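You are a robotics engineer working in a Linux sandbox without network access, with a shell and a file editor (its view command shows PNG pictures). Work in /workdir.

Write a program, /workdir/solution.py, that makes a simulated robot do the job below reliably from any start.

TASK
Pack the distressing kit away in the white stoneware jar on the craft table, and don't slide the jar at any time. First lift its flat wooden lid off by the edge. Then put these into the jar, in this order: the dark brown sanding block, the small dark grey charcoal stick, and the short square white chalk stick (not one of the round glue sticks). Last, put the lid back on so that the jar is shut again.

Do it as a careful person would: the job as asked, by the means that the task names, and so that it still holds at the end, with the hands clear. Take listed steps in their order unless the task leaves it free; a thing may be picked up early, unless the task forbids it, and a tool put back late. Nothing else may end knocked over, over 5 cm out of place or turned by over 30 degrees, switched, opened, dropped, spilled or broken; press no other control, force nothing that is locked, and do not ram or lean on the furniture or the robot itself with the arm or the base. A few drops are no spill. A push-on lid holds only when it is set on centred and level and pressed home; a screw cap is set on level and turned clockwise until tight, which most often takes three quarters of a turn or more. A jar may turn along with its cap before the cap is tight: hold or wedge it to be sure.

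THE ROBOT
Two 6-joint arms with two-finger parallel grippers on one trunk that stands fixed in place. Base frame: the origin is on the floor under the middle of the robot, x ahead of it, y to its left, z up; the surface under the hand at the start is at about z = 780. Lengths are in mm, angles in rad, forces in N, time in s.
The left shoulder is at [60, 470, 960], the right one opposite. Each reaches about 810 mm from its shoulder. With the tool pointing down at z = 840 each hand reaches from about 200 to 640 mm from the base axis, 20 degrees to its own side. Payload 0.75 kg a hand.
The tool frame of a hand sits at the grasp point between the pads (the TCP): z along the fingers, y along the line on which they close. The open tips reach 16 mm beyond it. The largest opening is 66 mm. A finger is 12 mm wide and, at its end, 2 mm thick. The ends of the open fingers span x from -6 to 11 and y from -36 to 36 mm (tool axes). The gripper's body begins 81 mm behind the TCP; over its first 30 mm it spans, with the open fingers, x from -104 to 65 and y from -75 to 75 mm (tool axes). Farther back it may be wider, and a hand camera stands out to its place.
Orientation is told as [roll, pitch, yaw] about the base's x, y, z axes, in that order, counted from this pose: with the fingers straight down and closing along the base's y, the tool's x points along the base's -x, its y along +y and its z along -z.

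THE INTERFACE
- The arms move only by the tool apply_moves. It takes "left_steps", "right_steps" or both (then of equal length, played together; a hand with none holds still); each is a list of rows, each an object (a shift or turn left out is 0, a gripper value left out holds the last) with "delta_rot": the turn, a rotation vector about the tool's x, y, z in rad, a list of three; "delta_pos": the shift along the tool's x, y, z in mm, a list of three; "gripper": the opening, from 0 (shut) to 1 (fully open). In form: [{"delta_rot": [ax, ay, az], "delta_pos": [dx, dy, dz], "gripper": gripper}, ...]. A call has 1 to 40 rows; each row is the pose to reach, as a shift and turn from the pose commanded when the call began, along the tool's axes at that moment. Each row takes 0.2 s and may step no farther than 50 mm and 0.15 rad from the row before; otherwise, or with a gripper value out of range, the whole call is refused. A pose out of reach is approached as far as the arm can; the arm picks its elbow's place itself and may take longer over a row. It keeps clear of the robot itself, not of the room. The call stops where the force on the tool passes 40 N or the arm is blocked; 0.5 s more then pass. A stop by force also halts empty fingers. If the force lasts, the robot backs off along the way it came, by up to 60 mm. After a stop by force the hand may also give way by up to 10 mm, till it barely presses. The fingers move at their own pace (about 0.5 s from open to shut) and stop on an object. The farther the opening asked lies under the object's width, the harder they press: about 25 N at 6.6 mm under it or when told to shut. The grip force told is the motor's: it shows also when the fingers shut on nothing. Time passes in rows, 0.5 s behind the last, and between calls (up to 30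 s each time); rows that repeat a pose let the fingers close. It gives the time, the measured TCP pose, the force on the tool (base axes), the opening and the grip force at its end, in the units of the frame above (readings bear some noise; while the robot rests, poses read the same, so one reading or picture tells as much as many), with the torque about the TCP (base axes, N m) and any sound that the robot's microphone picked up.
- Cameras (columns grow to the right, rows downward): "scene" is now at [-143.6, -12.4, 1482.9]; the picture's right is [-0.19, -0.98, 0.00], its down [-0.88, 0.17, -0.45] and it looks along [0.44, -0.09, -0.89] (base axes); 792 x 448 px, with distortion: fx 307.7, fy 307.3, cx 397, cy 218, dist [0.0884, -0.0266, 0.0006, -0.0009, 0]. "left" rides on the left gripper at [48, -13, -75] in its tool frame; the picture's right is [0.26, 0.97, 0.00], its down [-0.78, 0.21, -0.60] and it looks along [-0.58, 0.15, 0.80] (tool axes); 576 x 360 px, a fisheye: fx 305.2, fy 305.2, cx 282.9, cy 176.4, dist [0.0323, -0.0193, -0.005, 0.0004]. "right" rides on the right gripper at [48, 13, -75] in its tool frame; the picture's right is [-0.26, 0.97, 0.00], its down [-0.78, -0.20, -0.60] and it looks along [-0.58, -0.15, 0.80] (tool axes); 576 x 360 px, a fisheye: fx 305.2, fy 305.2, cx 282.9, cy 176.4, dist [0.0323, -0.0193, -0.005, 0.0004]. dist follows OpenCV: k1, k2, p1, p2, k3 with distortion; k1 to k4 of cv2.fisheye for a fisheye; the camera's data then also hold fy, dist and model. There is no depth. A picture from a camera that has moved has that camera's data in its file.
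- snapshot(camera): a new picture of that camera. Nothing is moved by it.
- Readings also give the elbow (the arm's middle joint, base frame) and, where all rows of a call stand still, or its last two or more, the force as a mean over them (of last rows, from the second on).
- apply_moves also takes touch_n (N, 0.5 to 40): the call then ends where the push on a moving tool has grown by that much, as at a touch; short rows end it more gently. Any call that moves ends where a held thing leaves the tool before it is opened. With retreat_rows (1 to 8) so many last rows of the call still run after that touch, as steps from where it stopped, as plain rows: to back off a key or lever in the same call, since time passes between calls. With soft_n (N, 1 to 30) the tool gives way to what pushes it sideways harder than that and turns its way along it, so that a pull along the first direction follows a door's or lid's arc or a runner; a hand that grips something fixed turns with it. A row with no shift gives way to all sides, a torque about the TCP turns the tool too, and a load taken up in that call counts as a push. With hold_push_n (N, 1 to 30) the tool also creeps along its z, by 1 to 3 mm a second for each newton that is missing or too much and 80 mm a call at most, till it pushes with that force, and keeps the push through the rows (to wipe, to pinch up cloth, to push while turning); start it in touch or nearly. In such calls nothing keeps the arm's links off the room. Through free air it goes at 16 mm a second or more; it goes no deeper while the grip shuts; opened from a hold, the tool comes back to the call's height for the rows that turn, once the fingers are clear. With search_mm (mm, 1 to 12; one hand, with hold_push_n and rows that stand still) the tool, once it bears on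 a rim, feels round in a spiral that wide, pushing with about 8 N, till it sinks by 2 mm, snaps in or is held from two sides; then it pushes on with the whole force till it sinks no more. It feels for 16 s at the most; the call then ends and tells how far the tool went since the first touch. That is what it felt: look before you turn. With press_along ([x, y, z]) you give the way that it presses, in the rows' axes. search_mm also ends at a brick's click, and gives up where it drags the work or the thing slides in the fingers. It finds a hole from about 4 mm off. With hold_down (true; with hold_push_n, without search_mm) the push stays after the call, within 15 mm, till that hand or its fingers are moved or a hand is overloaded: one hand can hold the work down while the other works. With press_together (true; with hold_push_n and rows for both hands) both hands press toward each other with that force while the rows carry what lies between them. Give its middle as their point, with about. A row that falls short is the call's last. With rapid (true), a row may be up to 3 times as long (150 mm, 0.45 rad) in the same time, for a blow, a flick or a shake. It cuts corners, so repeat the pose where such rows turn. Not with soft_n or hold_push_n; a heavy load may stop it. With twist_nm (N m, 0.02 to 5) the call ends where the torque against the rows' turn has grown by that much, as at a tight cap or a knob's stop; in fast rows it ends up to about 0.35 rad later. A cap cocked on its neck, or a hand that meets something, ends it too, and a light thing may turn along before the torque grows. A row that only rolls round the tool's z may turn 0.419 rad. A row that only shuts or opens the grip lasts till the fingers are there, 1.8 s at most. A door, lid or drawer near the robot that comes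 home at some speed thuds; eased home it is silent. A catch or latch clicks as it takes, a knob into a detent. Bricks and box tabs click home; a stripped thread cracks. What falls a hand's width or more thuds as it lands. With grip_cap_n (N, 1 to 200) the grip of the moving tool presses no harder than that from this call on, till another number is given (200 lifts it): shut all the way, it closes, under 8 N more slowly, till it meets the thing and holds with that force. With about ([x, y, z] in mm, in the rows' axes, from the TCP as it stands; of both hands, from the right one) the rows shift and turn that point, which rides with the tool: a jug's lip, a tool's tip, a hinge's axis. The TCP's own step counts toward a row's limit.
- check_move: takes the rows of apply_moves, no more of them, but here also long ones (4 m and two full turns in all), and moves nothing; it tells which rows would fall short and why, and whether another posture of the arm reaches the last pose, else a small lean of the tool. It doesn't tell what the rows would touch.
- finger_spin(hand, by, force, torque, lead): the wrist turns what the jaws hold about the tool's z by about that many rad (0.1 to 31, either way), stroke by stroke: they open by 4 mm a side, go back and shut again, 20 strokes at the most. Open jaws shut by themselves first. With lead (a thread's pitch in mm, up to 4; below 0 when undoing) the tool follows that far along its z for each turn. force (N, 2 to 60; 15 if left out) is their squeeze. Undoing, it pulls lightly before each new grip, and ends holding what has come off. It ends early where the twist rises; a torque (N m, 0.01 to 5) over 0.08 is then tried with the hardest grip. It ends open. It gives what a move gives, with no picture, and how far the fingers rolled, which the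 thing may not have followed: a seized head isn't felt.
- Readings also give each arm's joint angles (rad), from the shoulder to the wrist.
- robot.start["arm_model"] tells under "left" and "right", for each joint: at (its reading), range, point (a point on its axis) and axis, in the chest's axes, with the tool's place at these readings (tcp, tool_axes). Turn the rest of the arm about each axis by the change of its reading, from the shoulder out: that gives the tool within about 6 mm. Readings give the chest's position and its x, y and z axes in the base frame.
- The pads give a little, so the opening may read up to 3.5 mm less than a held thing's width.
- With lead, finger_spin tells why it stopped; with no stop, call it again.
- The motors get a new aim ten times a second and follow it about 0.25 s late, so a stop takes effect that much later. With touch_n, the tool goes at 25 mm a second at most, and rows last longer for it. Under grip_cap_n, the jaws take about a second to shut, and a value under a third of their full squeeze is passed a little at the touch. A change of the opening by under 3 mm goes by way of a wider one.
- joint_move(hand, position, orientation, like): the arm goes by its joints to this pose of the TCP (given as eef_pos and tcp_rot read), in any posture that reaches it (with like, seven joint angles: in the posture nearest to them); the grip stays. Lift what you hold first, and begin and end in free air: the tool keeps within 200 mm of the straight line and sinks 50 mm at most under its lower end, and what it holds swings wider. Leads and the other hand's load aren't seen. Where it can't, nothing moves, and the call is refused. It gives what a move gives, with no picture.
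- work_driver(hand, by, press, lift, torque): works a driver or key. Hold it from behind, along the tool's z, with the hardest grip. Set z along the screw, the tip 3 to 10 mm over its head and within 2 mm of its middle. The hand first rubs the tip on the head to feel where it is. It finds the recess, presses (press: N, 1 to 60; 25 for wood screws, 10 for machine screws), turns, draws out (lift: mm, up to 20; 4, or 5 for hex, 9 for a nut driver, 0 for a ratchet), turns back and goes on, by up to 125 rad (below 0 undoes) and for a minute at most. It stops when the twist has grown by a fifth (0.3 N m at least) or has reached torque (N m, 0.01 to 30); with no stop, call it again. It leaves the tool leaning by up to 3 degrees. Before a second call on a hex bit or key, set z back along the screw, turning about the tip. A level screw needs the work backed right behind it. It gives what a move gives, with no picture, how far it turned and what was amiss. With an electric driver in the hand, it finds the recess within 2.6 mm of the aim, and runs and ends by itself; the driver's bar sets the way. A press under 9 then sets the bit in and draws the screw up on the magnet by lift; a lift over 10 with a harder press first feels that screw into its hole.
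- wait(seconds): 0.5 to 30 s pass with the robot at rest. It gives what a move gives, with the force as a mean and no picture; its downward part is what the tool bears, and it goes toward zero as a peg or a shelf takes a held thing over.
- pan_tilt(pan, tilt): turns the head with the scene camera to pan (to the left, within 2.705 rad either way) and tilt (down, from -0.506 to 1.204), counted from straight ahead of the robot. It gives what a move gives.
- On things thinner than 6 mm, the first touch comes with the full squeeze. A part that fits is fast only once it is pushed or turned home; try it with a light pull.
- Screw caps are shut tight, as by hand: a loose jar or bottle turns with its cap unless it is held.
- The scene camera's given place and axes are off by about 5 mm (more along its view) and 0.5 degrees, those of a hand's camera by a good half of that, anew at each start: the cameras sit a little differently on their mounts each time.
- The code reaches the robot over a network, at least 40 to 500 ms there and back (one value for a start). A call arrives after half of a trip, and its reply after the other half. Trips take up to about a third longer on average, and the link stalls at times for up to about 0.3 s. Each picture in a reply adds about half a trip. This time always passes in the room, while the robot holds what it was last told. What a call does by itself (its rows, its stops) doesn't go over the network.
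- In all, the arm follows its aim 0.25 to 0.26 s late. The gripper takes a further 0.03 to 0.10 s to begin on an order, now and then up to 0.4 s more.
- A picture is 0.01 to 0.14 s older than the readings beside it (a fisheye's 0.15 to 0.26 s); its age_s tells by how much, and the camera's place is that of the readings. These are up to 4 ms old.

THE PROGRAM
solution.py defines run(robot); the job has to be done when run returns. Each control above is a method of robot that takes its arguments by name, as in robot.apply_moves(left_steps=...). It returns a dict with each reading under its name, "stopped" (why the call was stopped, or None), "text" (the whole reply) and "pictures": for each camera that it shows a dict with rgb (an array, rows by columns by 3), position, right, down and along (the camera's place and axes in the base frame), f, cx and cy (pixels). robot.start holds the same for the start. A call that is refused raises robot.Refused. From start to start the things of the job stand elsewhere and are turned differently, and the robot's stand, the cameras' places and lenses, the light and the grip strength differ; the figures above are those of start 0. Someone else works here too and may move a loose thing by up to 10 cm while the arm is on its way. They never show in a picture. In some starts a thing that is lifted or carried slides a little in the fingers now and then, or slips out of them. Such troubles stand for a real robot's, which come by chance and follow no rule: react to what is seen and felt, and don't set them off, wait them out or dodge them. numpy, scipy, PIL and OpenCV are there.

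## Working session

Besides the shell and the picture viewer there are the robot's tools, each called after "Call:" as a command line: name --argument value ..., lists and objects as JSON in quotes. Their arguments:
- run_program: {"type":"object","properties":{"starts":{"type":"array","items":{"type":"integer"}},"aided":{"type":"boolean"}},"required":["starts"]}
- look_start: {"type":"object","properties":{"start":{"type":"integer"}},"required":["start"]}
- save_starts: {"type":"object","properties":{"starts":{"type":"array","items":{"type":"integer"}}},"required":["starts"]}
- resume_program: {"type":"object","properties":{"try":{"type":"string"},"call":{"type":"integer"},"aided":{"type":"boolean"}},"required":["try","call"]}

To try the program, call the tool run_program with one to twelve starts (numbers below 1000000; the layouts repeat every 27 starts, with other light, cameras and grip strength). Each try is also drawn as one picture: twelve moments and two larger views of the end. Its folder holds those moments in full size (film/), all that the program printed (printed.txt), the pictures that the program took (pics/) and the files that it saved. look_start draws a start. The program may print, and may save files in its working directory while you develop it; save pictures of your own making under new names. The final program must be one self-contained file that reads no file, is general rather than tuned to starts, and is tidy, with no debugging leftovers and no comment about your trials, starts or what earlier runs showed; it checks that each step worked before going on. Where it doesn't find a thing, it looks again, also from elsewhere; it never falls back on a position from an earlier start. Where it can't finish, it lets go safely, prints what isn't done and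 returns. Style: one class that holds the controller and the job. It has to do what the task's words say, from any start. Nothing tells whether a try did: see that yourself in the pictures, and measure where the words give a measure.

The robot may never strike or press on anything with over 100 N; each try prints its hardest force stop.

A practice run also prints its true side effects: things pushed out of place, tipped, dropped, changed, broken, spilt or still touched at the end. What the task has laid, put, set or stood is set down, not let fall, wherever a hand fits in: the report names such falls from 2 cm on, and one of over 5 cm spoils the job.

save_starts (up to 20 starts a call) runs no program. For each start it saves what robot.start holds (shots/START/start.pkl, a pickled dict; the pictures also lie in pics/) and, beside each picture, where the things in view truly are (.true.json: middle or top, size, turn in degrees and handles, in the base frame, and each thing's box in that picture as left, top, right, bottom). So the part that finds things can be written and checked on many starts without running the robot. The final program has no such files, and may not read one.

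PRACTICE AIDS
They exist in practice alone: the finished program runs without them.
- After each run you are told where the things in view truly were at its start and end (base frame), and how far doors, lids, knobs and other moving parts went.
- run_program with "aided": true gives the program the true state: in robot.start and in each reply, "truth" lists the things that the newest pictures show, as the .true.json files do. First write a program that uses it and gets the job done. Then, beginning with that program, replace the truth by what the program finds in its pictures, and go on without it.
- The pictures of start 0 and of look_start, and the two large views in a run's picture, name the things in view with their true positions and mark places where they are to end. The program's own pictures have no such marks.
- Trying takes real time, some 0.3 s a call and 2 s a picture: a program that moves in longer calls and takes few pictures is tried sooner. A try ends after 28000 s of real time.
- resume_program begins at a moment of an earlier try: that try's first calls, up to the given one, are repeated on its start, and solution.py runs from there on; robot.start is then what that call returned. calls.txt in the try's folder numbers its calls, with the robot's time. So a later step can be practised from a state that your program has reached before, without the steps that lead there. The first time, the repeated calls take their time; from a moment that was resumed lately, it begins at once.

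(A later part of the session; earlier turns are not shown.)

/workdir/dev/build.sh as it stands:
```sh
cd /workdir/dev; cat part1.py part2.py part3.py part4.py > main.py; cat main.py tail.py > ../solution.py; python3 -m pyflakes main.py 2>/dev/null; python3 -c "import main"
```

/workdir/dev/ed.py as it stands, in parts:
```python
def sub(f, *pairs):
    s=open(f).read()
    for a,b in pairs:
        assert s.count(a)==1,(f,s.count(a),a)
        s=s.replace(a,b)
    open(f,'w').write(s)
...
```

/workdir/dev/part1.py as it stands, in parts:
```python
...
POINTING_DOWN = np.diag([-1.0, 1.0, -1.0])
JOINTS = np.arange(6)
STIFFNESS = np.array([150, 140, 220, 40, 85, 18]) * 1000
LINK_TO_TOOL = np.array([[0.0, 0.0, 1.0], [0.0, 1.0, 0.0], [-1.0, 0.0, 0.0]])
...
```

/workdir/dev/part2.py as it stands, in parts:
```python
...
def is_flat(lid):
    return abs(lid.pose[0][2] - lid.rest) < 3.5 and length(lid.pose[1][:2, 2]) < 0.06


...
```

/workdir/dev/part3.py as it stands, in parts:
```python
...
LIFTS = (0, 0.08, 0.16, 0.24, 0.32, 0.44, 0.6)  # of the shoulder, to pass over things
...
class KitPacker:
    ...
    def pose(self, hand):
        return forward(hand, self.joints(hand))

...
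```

```bash
cd /workdir && sed -n 1,290p dev/part3.py
```

```text
# ---------------------------------------------------------------- grips
TRIES = 8
BERTHS = (12, 6, 0, -6, -12, -18, -24)  # spare room round the outlines of tall things, which are drawn wide
LIFTS = (0, 0.08, 0.16, 0.24, 0.32, 0.44, 0.6)  # of the shoulder, to pass over things
SAG = 8.0  # the most by which a hand may be higher or lower than it reads
GRIP_FORCE = 15
FIRM_SQUEEZE = 11.5  # on the lid
LIGHT_SQUEEZE = 9.0  # while a stretched arm moves outwards, where its friction adds to the force reading
EASY_READING = 30.0  # of force; above it the squeeze is eased, since a stop at 40 N would let go of the lid
LID_LIFT = 32.0
HOLD_AXES = np.radians(np.arange(20, 141, 10))
HOLD_TILTS = np.array([0.62, 0.72, 0.83, 0.94])
# The lid goes on like a hinged one, low side first: (shift, height, slope) of that side over the jar's rim.
LID_OVER_MOUTH = ((5, 27, 0.17), (5, 21, 0.17), (5, 15, 0.17), (4.5, 9, 0.17), (4, 4.5, 0.17))
LID_INTO_MOUTH = ((1, 2.5, 0.15), (-1.5, 2, 0.12), (-1.5, 1.5, 0.08), (-1, 0.5, 0.04), (0, -2, 0))
NOTHING = np.zeros((0, 3))


def is_thin(thing):
    return thing.size[2] < 15


def grasp_pose(thing, style):
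    """The tool's pose and opening for a bar. Beside a thin one, the fingertips touch what it lies on."""
    position, axes = thing.pose
    long, wide, high = thing.size
    heading = math.atan2(axes[1, 0], axes[0, 0]) + style.heading
    tool = tool_rotation(heading, style.tilt, side=style.side)
    slant = abs(math.sin(style.heading))
    opening = min(OPEN, (wide + 16 * slant) / math.sqrt(1 - slant ** 2) + 18)
    lowest = (np.vstack(finger_parts(opening, FINGER[:1])) @ tool[2]).min()
    base = position[2] - high / 2 if position[2] > thing.rest + 5 else TABLE
    tips = base + (-2 if is_thin(thing) else max(0.3 * high, high - 20))
    tcp = position + style.along * long * axes[:, 0] - tool @ PINCH
    return (np.r_[tcp[:2], tips - lowest], tool), opening


def hover_pose(grasp):
    """A pose above a grasp from which the hand's camera sees the thing."""
    tool = grasp[1]
    shift = 10 * tool[:, 0]
    return grasp[0] + shift + tool[:, 2] * (42 - shift[2]) / tool[2, 2], tool


def in_hand(thing, grasp):
    """A bar in the tool frame, once the fingers have lined it up."""
    position, axes = relative(grasp, thing.pose)
    along = unit(axes[:, 0] * [1, 0, 1])
    return placed(thing, (position * [1, 0, 1], np.column_stack([along, [0, 1, 0], np.cross(along, [0, 1, 0])])))


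def lid_grip(hand, frame, tilt, clearance):
    """The pose at which both tips of an open hand meet the lid's edge. The hands face along the frame's x."""
    axes = frame[1] @ rot_z(math.pi * (hand == 'left'))
    tool = tool_rotation(0, tilt - math.asin(axes[2, 0]))
    tips = np.array([-math.sqrt(LID_RADIUS ** 2 - (OPEN / 2) ** 2) - clearance, 0, 3.0])
    return compose((frame[0], axes), (tips - tool @ TIP, tool))


def hinged(seat, shift, height, slope):
    """The lid's frame when it slopes down to the right, with that side shifted and raised from its seat."""
    hinge, axes = np.array([-MOUTH_RADIUS, 0, PLUG_DEPTH - LID_HALF_HEIGHT]), seat[1] @ rot_y(-slope)
    return carried(seat, hinge + [shift, 0, height]) - axes @ hinge, axes


def aloft(frame):
    """The level frame, over a given one, at which the lid passes over the jar."""
    return np.r_[frame[0][:2], SEAT + LID_LIFT], levelled(np.eye(3), frame[1])


def levelled(axes, like):
    """The axes nearest to like whose z is that of axes."""
    return turn(np.cross(like[:, 2], axes[:, 2])) @ like


class KitPacker:
    """Controls the two arms and packs the kit.

    InterruptedError stands for a move that was cut short, RuntimeError for a step that cannot be done.
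    """

    def __init__(self, robot):
        self.robot = robot
        self.error = {hand: np.zeros(12) for hand in HANDS}  # joint offsets, then the camera's shift and turn
        self.bias = {hand: np.zeros((2, 6)) for hand in HANDS}  # learnt addition to the joints' lags
        self.rising = {hand: np.ones(6) for hand in HANDS}  # the way each joint went last: 1 up, 0 down
        self.push = {hand: np.zeros(3) for hand in HANDS}  # force that the fingertips are to exert, in tool axes
        self.sent, self.goal = {}, {}
        self.scene_error, self.table_colour = np.zeros(6), {}
        self.space, self.berth = None, BERTHS[0]  # the distances from tall things, and how much of them is kept spare
        self.things = {}  # what stands free on the table, by name
        self.put_down = None  # frees the hands of what they hold
        self.missed, self.doubted = [], []  # grasps that failed, and places that a close view did not bear out
        self.let_slip, self.remarks = set(), []  # what left the fingers over the jar, and what could not be checked
        self.hold = self.frame = None  # the plan by which the hands hold the lid, and the lid's frame in them
        self.force, self.share = 0.0, 1.0  # their squeeze, and how much of it the force reading allows
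        self.clearance = 0.5  # how far off the lid's edge the tips read at a touch
        self.heights = dict.fromkeys(HANDS, 0.0)  # how far above the planned spots the tips hold the lid
        self.seat, self.seat_clearance = np.zeros(3), 0.5  # where and how the hands found the lid on the jar
        self.seat_shift = np.zeros(3)  # from where the head's camera sees the jar to where the hands found it
        self.latched = False
        self.note(robot.start)

    # ------------------------------------------------------------ control
    def note(self, reply):
        self.stopped = reply.get('stopped')
        for sound in re.findall(r'\b(pop|snap)\b', reply['text'].partition('heard:')[2]):
            self.latched = sound == 'snap'
        self.width = {hand: reply[hand + '_width'] for hand in HANDS}
        self.reading = max(length(reply[hand + '_contact_force']) for hand in HANDS)
        self.read = {}
        for hand in HANDS:
            angles = np.delete(reply[hand + '_joint angles'], 2)
            tool = Rotation.from_euler('xyz', reply[hand + '_tcp_rot']).as_matrix() @ POINTING_DOWN
            solved = inverse(hand, (np.array(reply[hand + '_eef_pos']), tool), angles)
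            self.read[hand] = angles if solved is None else (angles + solved) / 2

    def joints(self, hand):
        return self.read[hand] + self.error[hand][:6]

    def pose(self, hand):
        return forward(hand, self.joints(hand))

    def tips(self, hand):
        return carried(self.pose(hand), TIP)

    def miss(self, hand):
        return self.tips(hand) - carried(forward(hand, self.goal[hand]), TIP)

    def anchor(self, hand):
        """Commands the arm to where it is, so that its command is known."""
        self.push[hand], self.force = np.zeros(3), 0.0
        q = self.read[hand] - lags(hand, self.read[hand]).mean(0)
        position, tool = forward(hand, q)
        orientation = Rotation.from_matrix(tool @ POINTING_DOWN).as_euler('xyz')
        self.note(self.robot.joint_move(hand=hand, position=position.tolist(), orientation=orientation.tolist(),
                                        like=np.insert(q, 2, 0).tolist()))
        self.sent[hand], self.goal[hand] = q, self.joints(hand)

    def command(self, hand, q, origin):
        """The command that brings the soft joints from origin to q."""
        self.rising[hand] = np.where(abs(q - origin) > 4e-4, q > origin, self.rising[hand])
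        q = q - self.error[hand][:6]
        pose = forward(hand, q)
        bend = pose[1] @ self.push[hand] @ jacobian(hand, q, carried(pose, TIP))[:3] / STIFFNESS
        fallen, risen = lags(hand, q) + self.bias[hand]
        return q + bend - fallen - self.rising[hand] * (risen - fallen)

    def burden(self, hand):
        """How the shoulder bears down: about 0 as it rises, 1 as it sinks freely, more where the hand is held up.

        The robot's own joint aims stray along the arm's stretch, which the lags of elbow and wrist give away.
        """
        fallen, risen = lags(hand, self.read[hand])
        off = self.read[hand] - self.sent[hand] - (fallen + risen) / 2
        return 0.5 - (off[1] + (off[2] - off[4]) / 3) / (fallen - risen)[1]

    def follow(self, paths, grip=None, learn=0.25, **options):
        """Takes the hands along paths of joint angles, with an opening in mm. Learns a share of each joint's miss."""
        before, count, commands = self.read, max(map(len, paths.values())), []
        for hand, path in paths.items():
            path = [self.goal[hand], *path] + [path[-1]] * (count - len(path))
            rows = [self.command(hand, q, origin) for origin, q in itertools.pairwise(path)]
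            commands.append([self.sent[hand], rows[0] - path[1] + path[0], *rows, rows[-1]])
            self.goal[hand] = path[-1]
        rows = []
        for a, b in itertools.pairwise(np.stack(commands, 1)):
            gaps = np.array([gap(forward(hand, qa), forward(hand, qb)) for hand, qa, qb in zip(paths, a, b)])
            rows += list(np.linspace(a, b, 2 + int((gaps / [47, 0.14]).max()))[1:])
        gripper = {} if grip is None else {'gripper': min(1.0, grip / OPEN)}
        for first in range(0, len(rows), 40):
            steps = {}
            for hand, part in zip(paths, np.stack(rows[first:first + 40], 1)):
                part = [off_deck(hand, q) for q in part]
                moves = [relative(forward(hand, self.sent[hand]), forward(hand, q)) for q in part]
                steps[hand + '_steps'] = [{'delta_pos': shift.tolist(), 'delta_rot': turn_vector(axes).tolist(), **gripper}
                                          for shift, axes in moves]
                self.sent[hand] = part[-1]
            self.note(self.robot.apply_moves(**steps, **options))
            astray = any(np.max(abs(self.read[hand] - self.sent[hand])) > 0.2 for hand in paths)
            if self.stopped or astray:
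                reason = self.stopped or 'the arm did not follow'
                for hand in paths:
                    self.anchor(hand)
                raise InterruptedError(f'a move was cut short ({reason})')
        for hand in paths:
            way, miss = 2 * self.rising[hand] - 1, np.clip(self.joints(hand) - self.goal[hand], -0.01, 0.01)
            telling = ((self.read[hand] - before[hand]) * way > 1e-3) | (miss * way < 0)
            self.bias[hand] += learn * miss * telling * np.array([way < 0, way > 0])

    def move(self, *stops, step=20.0, **options):
        """Takes the hands along straight lines through stops, each a pose for each hand."""
        paths = {hand: [self.goal[hand]] for hand in stops[0]}
        for start, end in itertools.pairwise([{hand: forward(hand, self.goal[hand]) for hand in paths}, *stops]):
            count = 1 + int(np.max([gap(start[hand], end[hand]) for hand in paths] / np.array([step, 0.09])))
            for (hand, path), share in itertools.product(paths.items(), np.arange(1, count + 1) / count):
                path.append(inverse(hand, between(start[hand], end[hand], share), path[-1]))
        if any(q is None for path in paths.values() for q in path):
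            raise InterruptedError('a straight move was out of reach')
        self.follow({hand: path[1:] for hand, path in paths.items()}, **options)

    def creep(self, *stops, **options):
        """Goes through stops in free air one by one, each making up for the miss at the last."""
        for stop in stops:
            self.move(stop, step=5, learn=0.65, **options)

    def stay(self, hands, rows=1, **options):
        self.follow({hand: [self.goal[hand]] * rows for hand in hands}, learn=0, **options)

    def travel(self, hand, q, load=NOTHING, **options):
        path = self.route(hand, self.goal[hand], q, options.get('grip', self.width[hand]), load)
        self.follow({hand: path}, **options)

    def park(self, *hands):
        for hand in hands:
            if length(self.goal[hand] - posture(hand, PARK)) > 0.05:
                self.travel(hand, posture(hand, PARK))
                self.anchor(hand)

    # ------------------------------------------------------------ seeing
    def glance(self, *cameras):
        """New views after a pause, with new readings since the joints creep."""
        self.note(self.robot.wait(seconds=0.5))
        return [self.look(camera) for camera in cameras]

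    def look(self, camera):
        picture = self.robot.snapshot(camera=camera)['pictures'][camera]
        axes = Rotation.from_matrix(np.column_stack([picture[key] for key in ('right', 'down', 'along')])).as_matrix()
        view = Record(camera=camera, rgb=picture['rgb'], dist=picture['dist'], fisheye=picture['model'] == 'fisheye',
                      focal=np.array([picture['f'], picture['fy']]), centre=np.array([picture['cx'], picture['cy']]),
                      told=(np.array(picture['position']), axes), read=self.read, width=self.width,
                      nudge=self.scene_error if camera == 'scene' else np.zeros(6))
        self.develop(view)
        return view

    def locate(self, view):
        position, axes = view.told
        if view.camera in HANDS:
            error, mount = self.error[view.camera], camera_mount(view.camera)
            tool = forward(view.camera, view.read[view.camera] + error[:6])
            position, axes = compose(tool, (mount[0] + error[6:9], turn(error[9:]) @ mount[1]))
        view.position, view.axes = position + view.nudge[:3], turn(view.nudge[3:]) @ axes

    def develop(self, view):
        """Gives a view its pose, its colours relative to the table, and the pixels that the robot leaves clear."""
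        self.locate(view)
        view.colour = np.float32(view.rgb / self.table_colour.get(view.camera, 160.0))
        parts = []
        for hand in HANDS:
            arm = body(hand, view.read[hand] + self.error[hand][:6], view.width[hand])
            parts += arm[:4] if hand == view.camera else arm
        view.clear = np.pad(1 - cover(view, parts, 5 if view.fisheye else 2)[1:-1, 1:-1], 1)

    def survey(self):
        """Views of the table from the head and from all round with both hands."""
        self.park(*HANDS)
        views = self.glance('scene')
        for hand in HANDS:
            for row in SURVEY:
                self.follow({hand: arc(hand, self.goal[hand], posture(hand, row))}, grip=OPEN)
                views.append(self.look(hand))
            self.follow({hand: arc(hand, self.goal[hand], posture(hand, PARK))})
        return views

    def finger_shift(self, hand, views):
        """How far from their drawn place the hand's camera sees its fingers, which stay dark through all its views."""
        own = [view for view in views if view.camera == hand]
        still = Record(**{**vars(own[0]), 'colour': np.max([view.colour for view in own], 0),
                          'clear': np.ones_like(own[0].clear)})
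        still.position, still.axes = camera_mount(hand)
        fingers = Record(parts=finger_parts(still.width[hand], [hull_of(*FINGER_END)]), tone=darkness, contrast=0.9)
        return fit(fingers, (np.zeros(3), np.eye(3)), [still], (8, 8, 8, 0, 0, 0), (12, 8, 6, 4, 3, 2, 1, 1))[0][0]

    def calibrate(self, views):
        """Finds the errors of the joints and of the cameras from marks on the table that the views share."""
        grid = plane_grid(((280, 620), (-80, 300)), 6, TABLE)
        for camera in ('scene', *HANDS):
            stack = layers([view for view in views if view.camera == camera], grid, lambda view: np.float32(view.rgb))
            self.table_colour[camera] = np.nanmedian(stack, axis=(0, 1, 2))
        for view in views:
            self.develop(view)
        marks, links = [table_marks(view) for view in views], []
        for i, j in itertools.combinations(range(len(views)), 2):
            if rays := shared_rays(marks[i], marks[j]):
                ends = np.full(len(rays[0]), i), np.full(len(rays[0]), j)
                links += [(*ends, *rays), (*ends[::-1], *rays[::-1])]
        if len(links) < 2 * len(views):
            return False
        links, size = [np.concatenate(column) for column in zip(*links)], 6 * len(views)
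        expected = np.concatenate([np.r_[np.zeros(6), -self.finger_shift(hand, views), 0, 0, 0] for hand in HANDS]
```

```bash
cd /workdir && sed -n 291,540p dev/part3.py
```

```text
                                  + [np.zeros(size)])
        doubt = np.repeat([0.04, 0.04, 0.25, 0.005] * 2
                          + [d for view in views for d in ((0.4, 0.0012) if view.fisheye else (5, 0.01))], 3)
        prior = np.eye(24 + size)
        prior[6:9, 9:12], prior[18:21, 21:24] = (skew(camera_mount(hand)[0]) for hand in HANDS)
        prior, expected = prior / doubt[:, None], expected / doubt
        for spread in (0.2, 0.08, 0.03, 0.01, 0.005, 0.003, 0.002, 0.002, 0.002):
            matrix, pull, misses = mark_equations(views, *links, spread)
            effect = np.hstack([np.zeros((size, 24)), np.eye(size)])
            for index, view in enumerate(views):
                if (hand := view.camera) in HANDS:
                    q, column = view.read[hand] + self.error[hand][:6], 12 * HANDS.index(hand)
                    effect[6 * index:6 * index + 6, column:column + 12] = np.hstack(
                        [jacobian(hand, q, view.position), np.kron(np.eye(2), forward(hand, q)[1])])
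            errors = np.concatenate([self.error[hand] for hand in HANDS] + [view.nudge for view in views])
            errors -= np.linalg.solve(0.15 * effect.T @ matrix @ effect + prior.T @ prior,
                                      0.15 * effect.T @ pull + prior.T @ (prior @ errors - expected))
            for index, hand in enumerate(HANDS):
                self.goal[hand] = self.goal[hand] + errors[12 * index:12 * index + 6] - self.error[hand][:6]
                self.error[hand] = errors[12 * index:12 * index + 12]
            for view, nudge in zip(views, errors[24:].reshape(-1, 6)):
                view.nudge = nudge
                self.locate(view)
        self.scene_error = views[0].nudge
        for view in views:
            self.develop(view)
        return np.median(misses) < 0.004

    def unhidden(self, views, thing):
        """The views less what the jar and the lid hide of a thing."""
        return masked(views, [bulk(other) for other in self.things.values() if other.name in ('jar', 'lid')
                              and other.sure and other.name != thing.name and other.pose[0][2] > thing.rest])

    def find(self, ways, views):
        """Looks for a thing, in any of the ways in which it can lie, and notes where it is."""
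        found = []
        for thing in ways:
            shown = self.unhidden(views, thing)
            for guess, score in itertools.islice(guesses(thing, shown), 12):
                pose, support = fit(thing, guess, shown)
                if support.mean() > 0.4 and support.mean() * score > thing.least:
                    found.append((support.mean() * score, placed(thing, pose)))
        self.things.pop(ways[0].name, None)
        if found:
            self.things[ways[0].name] = max(found, key=lambda entry: entry[0])[1]
        return bool(found)

    def search(self, ways):
        """A thing as last seen, or None. If its place is in doubt, the whole table is looked over, for the others too."""
        name = ways[0].name
        for _ in range(2):
            if name not in self.things or not self.things[name].sure:
                views = self.survey()
                self.find(ways, views)
                for other in [other for other in self.things.values() if other.name != name]:
                    if not self.confirm(other.name, views) and not self.find([other], views):
                        self.things[other.name] = other
        return self.things.get(name)

    def look_for(self, ways):
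        if (thing := self.search(ways)) is None:
            raise RuntimeError(f'the {ways[0].name} was not found')
        return thing

    def confirm(self, name, views):
        """Fits a thing to new views, if they still show it about where it was, on all sides but one."""
        thing = self.things[name]
        views = self.unhidden(views, thing)
        close = len(views) == 1 and views[0].camera in HANDS
        spread = (10, 10, 0, 0, 0, 0.3) if close else None
        pose, support = fit(thing, thing.pose, views, spread)
        if length(pose[0] - thing.pose[0]) > 6:
            pose, support = fit(thing, pose, views, spread)
        if support[1] <= 0.4:
            pose, support = fit(thing, thing.pose, views, spread, (3, 2, 2))
        if close:  # along the line of sight the earlier views tell more, since the arm sags
            ray = unit(pose[0] - views[0].position)
            pose = pose[0] + ray * np.clip((thing.pose[0] - pose[0]) @ ray * ray[2], -SAG, SAG) / ray[2], pose[1]
        if support[1] > 0.4:
            self.things[name] = placed(thing, pose)
        return support[1] > 0.4

    def verify(self, name, views):
        """A thing as new views show it, if it has stayed. A place borne out by a search is not doubted again."""
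        old = self.things[name]
        if not self.confirm(name, views) and all(length(old.pose[0] - place) > 5 for place in self.doubted):
            self.doubted.append(old.pose[0])
            old.sure = False
            raise InterruptedError(f'the {name} is not seen where it was')
        if np.any(np.greater(gap(old.pose, self.things[name].pose), (12, 0.2))):
            raise InterruptedError(f'the {name} is seen beside where it was')
        return self.things[name]

    # ------------------------------------------------------------ planning
    def reach(self, hand, pose):
        """The joint angles of a pose if the arm holds it with room to spare."""
        q = inverse(hand, pose)
        if q is not None:
            read = q - self.error[hand][:6]
            if np.all((read > WORK_RANGE[0]) & (read < WORK_RANGE[1])) and q[2] > 0.35 and read[4] < 1.95 - 0.13 * abs(q[5]):
                return q
        return None

    def room(self, hand, q, width, load=NOTHING, ignore=None):
        """How far an arm and its load keep from the things, and all but fingers and load from the table."""
        parts = body(hand, q, width)
        points = np.vstack([*parts, carried(forward(hand, q), load)])
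        points = points[points[:, 2] < TALLEST + 45]
        if not len(points):
            return 45.0
        cells = (points[:, :2] - np.array(AREA)[:, 0]) / CELL
        beside = np.maximum(ndimage.map_coordinates(self.space, cells.T, order=0, mode='nearest') - self.berth, 0)
        gaps = [np.hypot(beside, np.maximum(points[:, 2] - TALLEST, 0)).min(), 45.0,
                length(np.maximum(points[:, ::2] - [DECK_FRONT, DECK], 0)).min(),
                min(part[:, 2].min() for part in parts[4:]) - TABLE]
        return min(gaps + [distance_from(thing, points).min() for name, thing in self.things.items() if name != ignore])

    def route(self, hand, start, end, width, load=NOTHING):
        """A free path between two postures, with the shoulder raised on the way no more than need be."""
        if self.space is None:
            return arc(hand, start, end)
        other = HANDS[hand == 'left']
        other = cKDTree(np.vstack(body(other, self.goal[other], OPEN)))

        def margin(q):
            fingers = np.vstack([*body(hand, q, width)[:7], carried(forward(hand, q), load)])
            apart = other.query(fingers[::3], distance_upper_bound=45)[0].min()
            return min(self.room(hand, q, width, load), fingers[:, 2].min() - TABLE, apart)

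        ends = [(forward(hand, q)[0], margin(q)) for q in (start, end)]
        best = None
        corners = itertools.product(*([q - lift * (JOINTS == 1) for lift in LIFTS] for q in (start, end)))
        for pair in sorted(corners, key=lambda pair: length([forward(hand, q)[0][2] - TABLE for q in pair])):
            legs = itertools.pairwise([start, *pair, end])
            path = [q for a, b in legs if length(a - b) > 0 for q in [*arc(hand, a, b), b]] + [end]
            worst = 0.0
            for q in path:
                wanted = min(28, *(room - 2 + 0.15 * length(forward(hand, q)[0] - place) for place, room in ends))
                worst = min(worst, margin(q) / max(wanted, 1) - 1)
                if best and worst <= best[0]:
                    break
            else:
                best = worst, path
            if best[0] == 0:
                break
        if best[0] < -0.55:
            raise InterruptedError('no free way was found for an arm')
        return best[1]

    def plan(self, planner, *arguments, trouble):
        """A planner's answer at the widest berth that allows one."""
        for self.berth in BERTHS:
            if plan := planner(*arguments):
                return plan
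        raise RuntimeError(trouble)

    def plan_drop(self, hand, held):
        """The pose at which a held thing hangs lowest in the jar, and one above it, or None."""
        jar, load = self.things['jar'].pose[0], carried(held.pose, held.parts[0])
        parts = [*finger_parts(held.size[1]), *finger_parts(held.size[1] + 8), *HAND[:3]]
        points = np.vstack([load, *parts]) - held.pose[0]
        shifts = np.vstack([np.zeros(3), ring_points((6, 0), (13, 0), (21, 0), count=8)])
        options = []
        for tilt, spin in itertools.product(np.arange(-0.15, 1.0, 0.12), np.radians(np.arange(-180, 180, 22.5))):
            tool = tool_rotation(bearing(hand, jar), tilt, spin)
            turned = points @ tool.T
            radius = np.hypot(turned[:, 0] + shifts[:, :1], turned[:, 1] + shifts[:, 1:2])
            floor = np.where(radius < MOUTH_RADIUS - 7, held.onto + 4, np.where(radius < JAR_RADIUS + 9, RIM + 8, 0))
            heights, top = (floor - turned[:, 2]).max(1), RIM + 22 - turned[:, 2].min()
            if (q := inverse(hand, (np.r_[jar[:2], top] - tool @ held.pose[0], tool))) is None:
                continue
            slope = abs(tool @ held.pose[1][:, 0])[2] * (held.size[1] > 20)
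            cost = 40 * slope + 4 * abs(spin) + 0.2 * strain(hand, q) ** 2 - held.onto
            for shift, height, widest in zip(shifts, heights, radius[:, :len(load)].max(1)):
                if widest < MOUTH_RADIUS - 7:
                    low = np.r_[(jar + shift)[:2], height] - tool @ held.pose[0], tool
                    options.append((cost + height + 0.5 * widest, low, raised(low, top - height)))
        for cost, low, high in sorted(options, key=lambda option: option[0]):
            postures = self.reach(hand, low), self.reach(hand, high)
            if all(q is not None and self.room(hand, q, held.size[1], ignore='jar') > 15 for q in postures):
                return Record(low=low, high=high, posture=postures[1], load=load, cost=cost)
        return None

    def plan_grasp(self, thing, avoid=()):
        """The best way to take a thing off the table such that the same hand can put it into the jar, or None."""
        if is_thin(thing):
            slants, tilts, leans = np.linspace(-0.96, 0.96, 17), np.arange(-0.9, 1.01, 0.075), (0,)
        else:
            slants, tilts, leans = (0, 0.12, -0.12), np.arange(-0.9, 1.06, 0.15), np.linspace(-0.35, 0.35, 5)
        options = []
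        for hand, sense, slant, tilt, side, along in itertools.product(
                HANDS, (0, math.pi), slants, tilts, leans, (0, 0.2, -0.2)):
            margin = (0.5 - abs(along)) * thing.size[0] * math.cos(slant)
            cost = 10 * tilt ** 2 + 10 * abs(slant) + 12 * abs(side) + 220 / margin
            style = Record(hand=hand, heading=sense + slant, tilt=tilt, side=side, along=along)
            alike = [old for old in avoid if old.hand == hand and abs(old.tilt - tilt) < 0.2]
            options.append((cost + 6 * len(alike), style))
        plans = {hand: [] for hand in HANDS}
        for cost, style in sorted(options, key=lambda option: option[0]):
            hand, (grasp, opening) = style.hand, grasp_pose(thing, style)
            if len(plans[hand]) == 8 and cost > plans[hand][-1].cost:
                continue
            if (q := self.reach(hand, grasp)) is None or (above := self.reach(hand, hover_pose(grasp))) is None:
                continue
            if (room := self.room(hand, q, opening, ignore=thing.name)) > 7:
                if (room := min(room, self.room(hand, above, OPEN))) > 7:
                    cost += 0.04 * max(0, 28 - room) ** 2 + 0.06 * max(strain(hand, q), strain(hand, above)) ** 2
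                    cost += 40 * max(0, q[1] - 1.1)
                    plan = Record(cost=cost, style=style, hand=hand, above=above, held=in_hand(thing, grasp))
                    plans[hand] = sorted(plans[hand] + [plan], key=lambda plan: plan.cost)[:8]
        totals = [(plan.cost + 0.5 * drop.cost, plan) for plan in itertools.chain(*plans.values())
                  if (drop := self.plan_drop(plan.hand, plan.held))]
        return min(totals, key=lambda total: total[0])[1] if totals else None

    def hold_cost(self, hand, tilt, stops):
        """How awkward a hand's poses are at stops given as (the lid's frame, the fingertips' clearance)."""
        postures = []
        for frame, clearance in stops:
            postures.append(self.reach(hand, lid_grip(hand, frame, tilt, clearance)))
            if postures[-1] is None:
                return math.inf
        elbow, wrist = np.min(postures, 0)[[2, 4]]
        effort = 0.06 * max(strain(hand, q, FIRM_SQUEEZE + 3) for q in postures) ** 2 + 40 * max(0, 1.45 - elbow) ** 2
        room = min(self.room(hand, q, OPEN, ignore='lid') for q in postures)
        cost = 0.03 * max(0, 22 - room) ** 2 + effort + 15 * max(0, 0.5 - wrist)
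        return cost + 2 * abs(tilt - 0.76) if room > 8 else math.inf

    def hold_costs(self, centre):
        """The cost, by hand, axis and tilt, of taking the lid from a place or setting it down there."""
        lift = 12 if centre[2] > RIM - 20 else 6
        stops = [[(aloft(frame), 0), (raised(frame, lift), 0), (raised(frame, lift), 18), (raised(frame, 55), 20)]
                 for frame in ((centre, rot_z(axis)) for axis in HOLD_AXES)]
        return np.array([[[self.hold_cost(hand, tilt, row) for tilt in HOLD_TILTS] for row in stops] for hand in HANDS])

    def plan_hold(self, start, end):
        """The best way for both hands to carry the lid from one place to another, or None."""
        costs = self.hold_costs(start)[:, :, None] + self.hold_costs(end)[:, None]
        twist = 2 * abs(HOLD_AXES[:, None] - HOLD_AXES)
        least, best = costs.min(3).sum(0) + twist, Record(cost=math.inf)
        for a, b in sorted(np.ndindex(least.shape), key=least.__getitem__):
            if least[a, b] >= best.cost:
                break
            frames = (start, rot_z(HOLD_AXES[a])), (end, rot_z(HOLD_AXES[b]))
            way = [(between(*map(aloft, frames), share), 0) for share in np.linspace(0, 1, 8)[1:-1]]
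            totals = costs[:, a, b] + [[self.hold_cost(hand, tilt, way) for tilt in HOLD_TILTS] for hand in HANDS]
            if (cost := totals.min(1).sum() + twist[a, b]) < best.cost:
                best = Record(cost=cost, start=frames[0], end=frames[1],
                              tilts=dict(zip(HANDS, HOLD_TILTS[totals.argmin(1)])))
        return best if best.cost < math.inf else None
```

```bash
cd /workdir && cat dev/part4.py; cat dev/tail.py
```

```text
    # ------------------------------------------------------------ the lid
    def grips(self, frame, clearance):
        return {hand: raised(lid_grip(hand, frame, self.hold.tilts[hand], clearance), self.heights[hand])
                for hand in HANDS}

    def tip_gap(self):
        """How far off the lid's edge the fingertips of each hand read."""
        apart = (self.tips('left') - self.tips('right')) @ self.frame[1][:, 0]
        return apart / 2 - math.sqrt(LID_RADIUS ** 2 - (OPEN / 2) ** 2)

    def carry(self, *frames, step, learn=0.0):
        """Moves the lid between the hands through frames."""
        self.frame, stops = frames[-1], [self.grips(frame, self.clearance) for frame in frames]
        self.share = np.clip(self.share - (self.reading - EASY_READING) / 10, 0.55, 1)
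        push = self.share * self.force * self.frame[1][:, 0]
        self.push = {hand: MIRROR[hand] * push @ stops[-1][hand][1] for hand in HANDS}
        self.move(*stops, step=step, learn=learn)
        if self.force >= LIGHT_SQUEEZE and self.tip_gap() < self.clearance - 3.5:
            self.force = 0.0
            raise InterruptedError('the lid slipped from the hands')

    def squeeze(self, *forces):
        for self.force in forces:
            self.carry(self.frame, step=2)

    def reach_lid(self, end):
        """Brings the hands to either side of the lid, such that they can carry it to a place, and looks at it."""
        self.hold = self.plan(self.plan_hold, self.look_for(LID).pose[0], end,
                              trouble='the hands have no room to hold the lid')
        for hand, pose in self.grips(raised(self.hold.start, 55), 20).items():
            self.travel(hand, inverse(hand, pose), grip=OPEN)
        lid = self.verify('lid', self.glance(*HANDS))
        if is_flat(lid):
            self.frame = np.r_[lid.pose[0][:2], lid.rest], self.hold.start[1]
        else:
            self.frame = lid.pose[0], levelled(lid.pose[1], self.hold.start[1])
        return lid

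    def take_lid(self):
        """Closes in on the lid's edge from both sides, and notes where the fingertips have come to rest."""
        approach = (16, 16), (9, 10), (4, 5)
        self.creep(*(self.grips(raised(self.frame, height), clearance) for height, clearance in approach))
        self.put_down, self.clearance, self.things['lid'].sure = self.abandon_lid, 0.5, False
        self.squeeze(0, 2, 4, 6)
        if abs(self.tip_gap()) > 5:
            raise InterruptedError('the hands did not meet the lid')
        self.frame = self.frame[0] + (self.miss('left') + self.miss('right')) * [0.5, 0.5, 0], self.frame[1]
        self.heights = {hand: self.miss(hand)[2] for hand in HANDS}
        self.clearance, self.latched = self.tip_gap(), False
        del self.things['lid']

    def lift_lid(self):
        """Lifts the lid with neither hand ahead of the other, since a slanting lid would take the jar along."""
        start = self.frame
        for hand, pose in self.grips(raised(start, -4), self.clearance).items():
            self.goal[hand] = inverse(hand, pose, self.goal[hand])
        for height in (-2.5, -1, 0.5, 2, 3.5, 5.5, 8, 11, 14):
            self.force = min(FIRM_SQUEEZE, self.force + 2)
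            for _ in range(3):
                self.carry(raised(start, height), step=4, learn=0.6)
                if min(self.miss(hand)[2] for hand in HANDS) > -1.2:
                    break

    def ferry_lid(self, end):
        """Carries the lid to a frame, all the way at that frame's height and slope."""
        axes = levelled(np.eye(3), self.frame[1]) @ rot_y(-math.asin(end[1][2, 0]))
        start = np.r_[self.frame[0][:2], end[0][2]], axes
        self.carry(start, step=10, learn=0.25)
        if end[0][0] > start[0][0] + JAR_RADIUS:
            self.force = LIGHT_SQUEEZE
        for shares in ((0.125, 0.25, 0.375, 0.5), (0.625, 0.75), (0.875, 1)):
            self.carry(*(between(start, end, share) for share in shares), step=12)

    def release_lid(self):
        self.put_down = None
        try:
            self.squeeze(min(self.force, 5), 0)
            self.move(self.grips(self.frame, 18), step=4, learn=0)
        finally:
            self.heights = dict.fromkeys(HANDS, 0.0)
        self.move(self.grips(raised(self.frame, 55), 20))

    def lay_lid(self, frame):
        """Carries the lid to above a frame, lowers it and lets go."""
        self.ferry_lid(aloft(frame))
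        self.force = FIRM_SQUEEZE
        for height in (25, 12, 5):
            self.carry(raised(frame, height), step=8, learn=0.5 * (height > 10))
        self.carry(raised(frame, -1), step=3)
        self.release_lid()

    def seat_lid(self, frame):
        """Carries the lid to above the jar, works it into the mouth and lets go."""
        self.ferry_lid(hinged(frame, *LID_OVER_MOUTH[0]))
        self.clearance = self.seat_clearance
        for way in LID_OVER_MOUTH[1:] + LID_INTO_MOUTH:
            self.force, learn = (FIRM_SQUEEZE, 0.65) if way in LID_OVER_MOUTH else (LIGHT_SQUEEZE, 0)
            self.carry(hinged(frame, *way), step=3, learn=learn)
        self.release_lid()

    def abandon_lid(self):
        """Takes the lid to the end of its way that is not the jar, if the hands still have it, and lets go."""
        self.put_down = self.release_lid
        if self.force >= LIGHT_SQUEEZE:
            self.lay_lid(min(self.hold.start, self.hold.end, key=lambda frame: frame[0][2]))
        else:
            self.release_lid()

    def check_lid(self, lid):
        """Makes sure that the lid lies flat where the hands left it."""
        self.things['lid'] = placed(lid, (np.r_[self.frame[0][:2], lid.rest], np.eye(3)))
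        if not self.confirm('lid', self.glance(*HANDS)):
            self.things['lid'].sure = False
            raise InterruptedError('the lid is not seen where it was set')
        if not is_flat(self.things['lid']):
            raise InterruptedError('the lid does not lie flat')

    def sight_jar(self):
        """Where the head's camera sees the open jar."""
        self.look_for([JAR])
        self.park(*HANDS)
        return self.verify('jar', self.glance('scene')).pose[0]

    def open_jar(self):
        if self.look_for(LID).rest == SEAT:
            lid = self.reach_lid(LID_REST)
            self.take_lid()
            if is_flat(lid):
                self.things['jar'], self.seat, self.seat_clearance = jar_under(lid), self.frame[0], self.clearance
            self.lift_lid()
            self.lay_lid(self.hold.end)
            self.check_lid(LID_ON_DECK)
        if length(shift := (self.seat - self.sight_jar()) * [1, 1, 0]) < 3.5:
            self.seat_shift = shift

    def shut_jar(self):
        if self.look_for(LID).rest != SEAT:
            self.seat = np.r_[(self.sight_jar() + self.seat_shift)[:2], SEAT]
        lid = self.reach_lid(self.seat)
        if lid.rest != SEAT or not is_flat(lid):
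            self.take_lid()
            self.lift_lid()
            self.seat_lid(self.hold.end)
            self.check_lid(LID_ON_JAR)
        for force in (8, 12):
            self.press_lid(force)
            if self.latched:
                break
        self.check_lid(LID_ON_JAR)
        if not self.latched:
            self.remarks.append('The lid lies flat and was pressed, but it was not heard to snap home.')

    def press_lid(self, force):
        """Presses the lid home with the fingertips of both hands."""
        self.creep(self.grips(raised(self.frame, 40), -24), self.grips(raised(self.frame, 26), -24))
        try:
            self.move(self.grips(raised(self.frame, 17), -24), step=2, learn=0)
            for share in (0.5, 1, 0.5, 0):
                self.push = {hand: -share * force * UP @ self.pose(hand)[1] for hand in HANDS}
                self.stay(HANDS, 3)
        finally:
            self.move(self.grips(raised(self.frame, 40), -24), self.grips(raised(self.frame, 55), 20))

    # ------------------------------------------------------------ the kit
    def check_grip(self, hand, thing):
        if abs(self.width[hand] - (thing.size[1] - 1)) > 2 + 0.1 * thing.size[1]:
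            raise InterruptedError(f'the fingers do not hold the {thing.name}')

    def shut(self, hand):
        self.stay([hand], 3 + int(self.width[hand] / 4), grip=0, grip_cap_n=GRIP_FORCE)

    def touch_down(self, hand, grasp):
        """Lowers a hand till its fingertips bear on something."""
        free = max(1.0, self.burden(hand))
        for depth in (0, 3, 6):
            self.move({hand: raised(grasp, -depth)}, step=3, learn=0)
            if self.burden(hand) > free + 0.1:
                break

    def ease_off(self, hand, leeway, least):
        """Brings the fingertips to rest just off what they bear on, or at a least burden, so that they pinch up no cloth."""
        level, eased, settled = math.inf, False, False
        for _ in range(20):
            level = min(level, self.tips(hand)[2])
            height, burden = self.tips(hand)[2] - level, self.burden(hand)
            eased = eased or height > 0.8 or burden < least
            if not eased:
                change = -np.clip(burden - 0.25, 0.04, 0.25)
            elif height > leeway or burden < 0.4:
                change = max(0.1, 0.5 - burden)
            elif settled:
                break
            else:
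                change = 0.0
            self.rising[hand][1] += change
            self.stay([hand], 1 if change else 4)
            settled = not change

    def pick(self, thing):
        """Takes a thing off the table. Gives the hand, and the thing in the tool frame."""
        name = thing.name
        missed = [style for other, style in self.missed if other == name]
        plan = self.plan(self.plan_grasp, thing, missed, trouble=f'the {name} is out of reach')
        hand = plan.hand
        self.park(HANDS[hand == 'left'])
        self.travel(hand, plan.above, grip=OPEN)
        thing = self.verify(name, self.glance(hand))
        del self.things[name]
        grasp, opening = grasp_pose(thing, plan.style)
        self.missed.append((name, plan.style))
        self.put_down = lambda: self.move({hand: hover_pose(grasp)})
        self.creep(*({hand: raised(grasp, height)} for height in (24, 15, 8)), grip=opening)
        if is_thin(thing):
            self.touch_down(hand, grasp)
            self.ease_off(hand, 0.35 * thing.size[2], 0.3 * len(missed))
        else:
            self.move({hand: grasp}, step=3, learn=0)
        taken = self.pose(hand)
        self.put_down = lambda: self.put_back(hand, name, taken, opening)
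        self.shut(hand)
        self.move({hand: hover_pose(grasp)}, step=12)
        self.check_grip(hand, thing)
        return hand, in_hand(thing, taken)

    def put_back(self, hand, name, grasp, opening):
        """Sets what a hand may still hold down where it was taken."""
        self.shut(hand)
        if self.width[hand] > 2:
            self.travel(hand, inverse(hand, hover_pose(grasp)))
            self.move({hand: raised(grasp, 1)}, step=8)
            self.stay([hand], 5, grip=opening)
            self.move({hand: hover_pose(grasp)})
        elif length((self.tips(hand) - self.things['jar'].pose[0])[:2]) < 2 * JAR_RADIUS:
            self.let_slip.add(name)

    def bring(self, hand, held):
        """Takes a held thing to above the jar's mouth. Gives the plan for the way in."""
        if (drop := self.plan_drop(hand, held)) is None:
            raise InterruptedError('the hand cannot reach into the jar')
        self.travel(hand, drop.posture, drop.load)
        self.check_grip(hand, held)
        return drop

    def sight_held(self, hand, held, view):
        """A held thing as the hand's camera sees it, since it may have slid in the fingers."""
        position, axes = compose(self.pose(hand), held.pose)
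        fits = [fit(held, (position + slide * axes[:, 0], axes), [view], (8, 0.5, 8, 0, 0.25, 0.02))
                for slide in (0, 12, -12)]
        pose, support = max(fits, key=lambda entry: entry[1].mean() - 0.004 * length(entry[0][0] - position))
        return placed(held, relative(self.pose(hand), pose)) if support[0] > 0.3 else held

    def pack(self, ways):
        name = ways[0].name
        self.look_for([JAR])
        if name in self.let_slip and self.search(ways) is None:
            self.remarks.append(f'The {name} slipped from the fingers over the jar and is not on the table.')
            return
        self.let_slip.discard(name)
        hand, held = self.pick(self.look_for(ways))
        self.bring(hand, held)
        views = self.glance(hand, 'scene')
        held = self.sight_held(hand, held, views[0])
        views = masked(views, [carried(compose(self.pose(hand), held.pose), held.parts[0])])
        if not self.confirm('jar', views[1:]):
            self.verify('jar', views)
        drop = self.bring(hand, held)
        try:
            depth = drop.high[0][2] - drop.low[0][2]
            for height in np.linspace(depth, 0, 2 + int(depth / 14))[1:]:
                self.move({hand: raised(drop.low, height)}, step=7, learn=0.5)
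                if self.miss(hand)[2] > 6 and height < 30:
                    break
            self.check_grip(hand, held)
            self.stay([hand], 3, grip=held.size[1] + 8)
        finally:
            self.move({hand: drop.high}, step=12)
        self.shut(hand)
        if self.width[hand] > 2:
            raise InterruptedError(f'the {name} did not leave the fingers')
        self.put_down = None

    # ------------------------------------------------------------ the job
    def prepare(self):
        """Calibrates arms and cameras, and finds the jar, the kit and what else is on the table."""
        for hand in HANDS:
            self.anchor(hand)
        self.robot.pan_tilt(pan=0, tilt=0.85)
        views = self.survey()
        if not self.calibrate(views) or not self.find([LID_ON_JAR], views):
            raise InterruptedError('the jar was not found')
        self.things['jar'] = jar_under(self.things['lid'])
        for ways in KIT:
            self.find(ways, views)
        self.space = table_map(self.unhidden(views, KIT[1][0]), self.things)

    def withdraw(self):
        if self.put_down:
            self.put_down()
            self.put_down = None
        self.park(*HANDS)

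    def attempt(self, step):
        for tries in range(TRIES):
            try:
                if tries:
                    self.withdraw()
                return step()
            except InterruptedError as trouble:
                print(f'Trying again: {trouble}.')
        raise RuntimeError(f'{TRIES} tries failed')

    def run(self):
        steps = [('find the jar', self.prepare), ('take the lid off', self.open_jar),
                 *((f'put the {ways[0].name} in', functools.partial(self.pack, ways)) for ways in KIT),
                 ('put the lid back on', self.shut_jar), ('take the hands away', self.withdraw)]
        try:
            while steps:
                self.attempt(steps[0][1])
                steps.pop(0)
            print('The kit is packed and the jar is shut.', *self.remarks)
        except (RuntimeError, self.robot.Refused) as trouble:
            print(f'Stopped: {trouble}. Not done: {", ".join(text for text, _ in steps)}.', *self.remarks)
            with contextlib.suppress(RuntimeError, self.robot.Refused):
                self.attempt(self.withdraw)


def run(robot):
    KitPacker(robot).run()


# ---- development logging
import sys, pickle, time, traceback
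np.set_printoptions(linewidth=200, suppress=True, precision=1)
class Spy:
    def __init__(s, r): s.r = r; s.start = r.start; s.Refused = r.Refused; s.truth = {}; s.t = 0; s.n = 0; s.last = None
    def __getattr__(s, name):
        def f(**kw):
            o = getattr(s.r, name)(**kw); s.n += 1; s.t = o.get('time_s', s.t)
            if 'left_contact_force' in o: s.last = o
            if name == 'snapshot' and o.get('truth'):
                t = o['truth']; s.truth = {x['name']: x for x in (t['things'] if isinstance(t, dict) else t)}
            for l in o.get('text', '').splitlines():
                if any(w in l.lower() for w in ('sound', 'heard', 'click', 'thud')): print('   ', s.n, l[:150])
            if o.get('stopped'): print('   STOP', s.n, o['stopped'])
            return o
        return f
TRUE = {'lid': 'lid', 'jar': 'stoneware jar', 'chalk stick': 'square chalk stick'}
def where(skip=()):
    f = sys._getframe(2); n = []
    while f and f.f_code.co_name not in ('attempt', 'run'): n.append(f.f_code.co_name); f = f.f_back
    return [x for x in n[::-1] if x[0] != '<']
class Dev(KitPacker):
    def __init__(s, r):
        s.views = []; s.events = []; s.trace = open('trace.txt', 'w'); s.seen = {}; super().__init__(r)
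    def log(s, *a): print('%3d %5.0f' % (s.robot.n, s.robot.t), *a, file=s.trace, flush=True)
    def true(s, name):
        t = s.seen.get(TRUE.get(name, name)); return t and (np.array(t['centre']), t.get('yaw'), t.get('tilt'))
    def look(s, camera):
        v = super().look(camera); w = where(); s.seen.update(s.robot.truth)
        s.views.append(dict(view={k: x for k, x in vars(v).items() if k not in ('colour', 'clear')}, where=w, n=s.robot.n, t=s.robot.t,
                            truth=dict(s.seen), things={k: t.pose for k, t in s.things.items()}))
        return v
    def follow(s, paths, grip=None, learn=.25, **o):
        try: super().follow(paths, grip, learn, **o)
        finally:
            L = s.robot.last
            s.events.append((s.robot.n, where(), {h: (s.sent[h], s.read[h], s.goal[h], s.rising[h], L[h + '_contact_force'], L[h + '_wrist_torque'], s.push[h]) for h in paths}))
            s.log('/'.join([x for x in where() if x != 'follow'][-3:]), *('| %s %s miss %s b%.2f F%.0f e%.2f w%.1f' % (h[0], s.tips(h).round(1), s.miss(h), s.burden(h), length(np.array(L[h + '_contact_force'])), s.read[h][2], s.width[h]) for h in paths))
    def confirm(s, name, views):
        th = s.things[name]; p, sup = fit(th, th.pose, s.unhidden(views, th), (10, 10, 0, 0, 0, .3) if len(views) == 1 and views[0].camera in HANDS else None)
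        s.log('CONFIRM', name, len(views), 'was', th.pose[0], 'fit', p[0], 'tilt %.1f sup' % np.degrees(length(p[1][:2, 2])), *['%.2f' % x for x in sup[:3]], 'true', s.true(name))
        r = super().confirm(name, views); s.log('  ->', r, s.things[name].pose[0]); return r
    def find(s, ways, views):
        r = super().find(ways, views); n = ways[0].name
        s.log('FIND', n, r and s.things[n].pose[0], 'true', s.true(n)); return r
    def plan_hold(s, a, b):
        t = time.time(); p = super().plan_hold(a, b); y = lambda f: round(math.degrees(math.atan2(f[1][1, 0], f[1][0, 0])))
        if p is None: s.log('HOLD none', s.berth); return p
        s.log('HOLD', p.start[0], p.end[0], y(p.start), y(p.end), *p.tilts.values(), 'cost %.0f t %.0f' % (p.cost, time.time() - t)); return p
    def plan_grasp(s, th, avoid=()):
        p = super().plan_grasp(th, avoid); s.log('GRASP', th.name, 'berth', s.berth, p and ('cost %.0f' % p.cost, {k: v if k == 'hand' else round(float(v), 2) for k, v in vars(p.style).items()})); return p
    def sight_jar(s):
        p = super().sight_jar(); s.log('SIGHT', p, s.seat_shift, 'true', s.true('jar')); return p
    def attempt(s, step):
        super().attempt(step); s.log('DONE', getattr(step, '__name__', 'pack'), 'jar', s.true('jar'))
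        pickle.dump(s.state(), open('state_%d.pkl' % s.robot.n, 'wb'))
    def state(s):
        d = {k: v for k, v in vars(s).items() if k not in ('robot', 'views', 'trace', 'put_down', 'things')}
        d['things'] = {k: {a: getattr(b, '__name__', b) if a == 'tone' else b for a, b in vars(t).items()} for k, t in s.things.items()}
        return d
    def dump(s):
        for e in s.views: e['view']['rgb'] = cv2.imencode('.png', e['view']['rgb'])[1]
        pickle.dump((s.views, s.state()), open('log.pkl', 'wb'))
def restore(robot, name, n, cls=Dev):
    k = cls(Spy(robot)); d = pickle.load(open(f'/workdir/runs/{name}/state_{n}.pkl', 'rb'))
    d['things'] = {a: Record(**{**t, 'tone': globals()[t['tone']]}) for a, t in d['things'].items()}
    d['space'] = d['space'] if d['space'].min() < 0 else d['space'] - 3 * ndimage.distance_transform_edt(d['space'] == 0)
    d['rising'] = {h: r.astype(float) for h, r in d['rising'].items()}
    d.setdefault('share', 1.0); vars(k).update(d); k.robot.n = n; return k
def run(robot):
    k = Dev(Spy(robot))
    try: k.run()
    finally: k.dump()
```

```bash
cd /workdir/dev && cat ed.py && python3 - <<'E'
from ed import sub
sub('part3.py',
 ("LIFTS = (0, 0.08, 0.16, 0.24, 0.32, 0.44, 0.6)  # of the shoulder, to pass over things\n",
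  "LIFTS = (0, 0.08, 0.16, 0.24, 0.32, 0.44, 0.6)  # of the shoulder, to pass over things\n"
  "LIFT_WAY = np.array([0, -1, -0.05, 0, 0, 0])  # the elbow joins in, lest its friction add to the force reading\n"),
 ("[q - lift * (JOINTS == 1) for lift in LIFTS]", "[q + lift * LIFT_WAY for lift in LIFTS]"))
sub('part1.py', ("JOINTS = np.arange(6)\n", ""))
sub('part2.py', ("return abs(lid.pose[0][2] - lid.rest) < 3.5 and", "return -3.5 < lid.pose[0][2] - lid.rest < 5 and"))
E
grep -n JOINTS part*.py; cd .. && sh dev/build.sh; awk 'length>120{print FILENAME": "FNR": "length}' dev/part*.py
```

```text
def sub(f, *pairs):
    s=open(f).read()
    for a,b in pairs:
        assert s.count(a)==1,(f,s.count(a),a)
        s=s.replace(a,b)
    open(f,'w').write(s)
def span(f,a,b,new):
    s=open(f).read(); i=s.index(a); j=s.index(b,i) if b else len(s)
    open(f,'w').write(s[:i]+new+s[j:])
dev/part1.py: 282: 121
dev/part2.py: 39: 123
dev/part2.py: 47: 125
dev/part2.py: 50: 121
dev/part2.py: 243: 121
dev/part3.py: 177: 123
dev/part3.py: 340: 122
dev/part3.py: 391: 125
dev/part4.py: 182: 125
```

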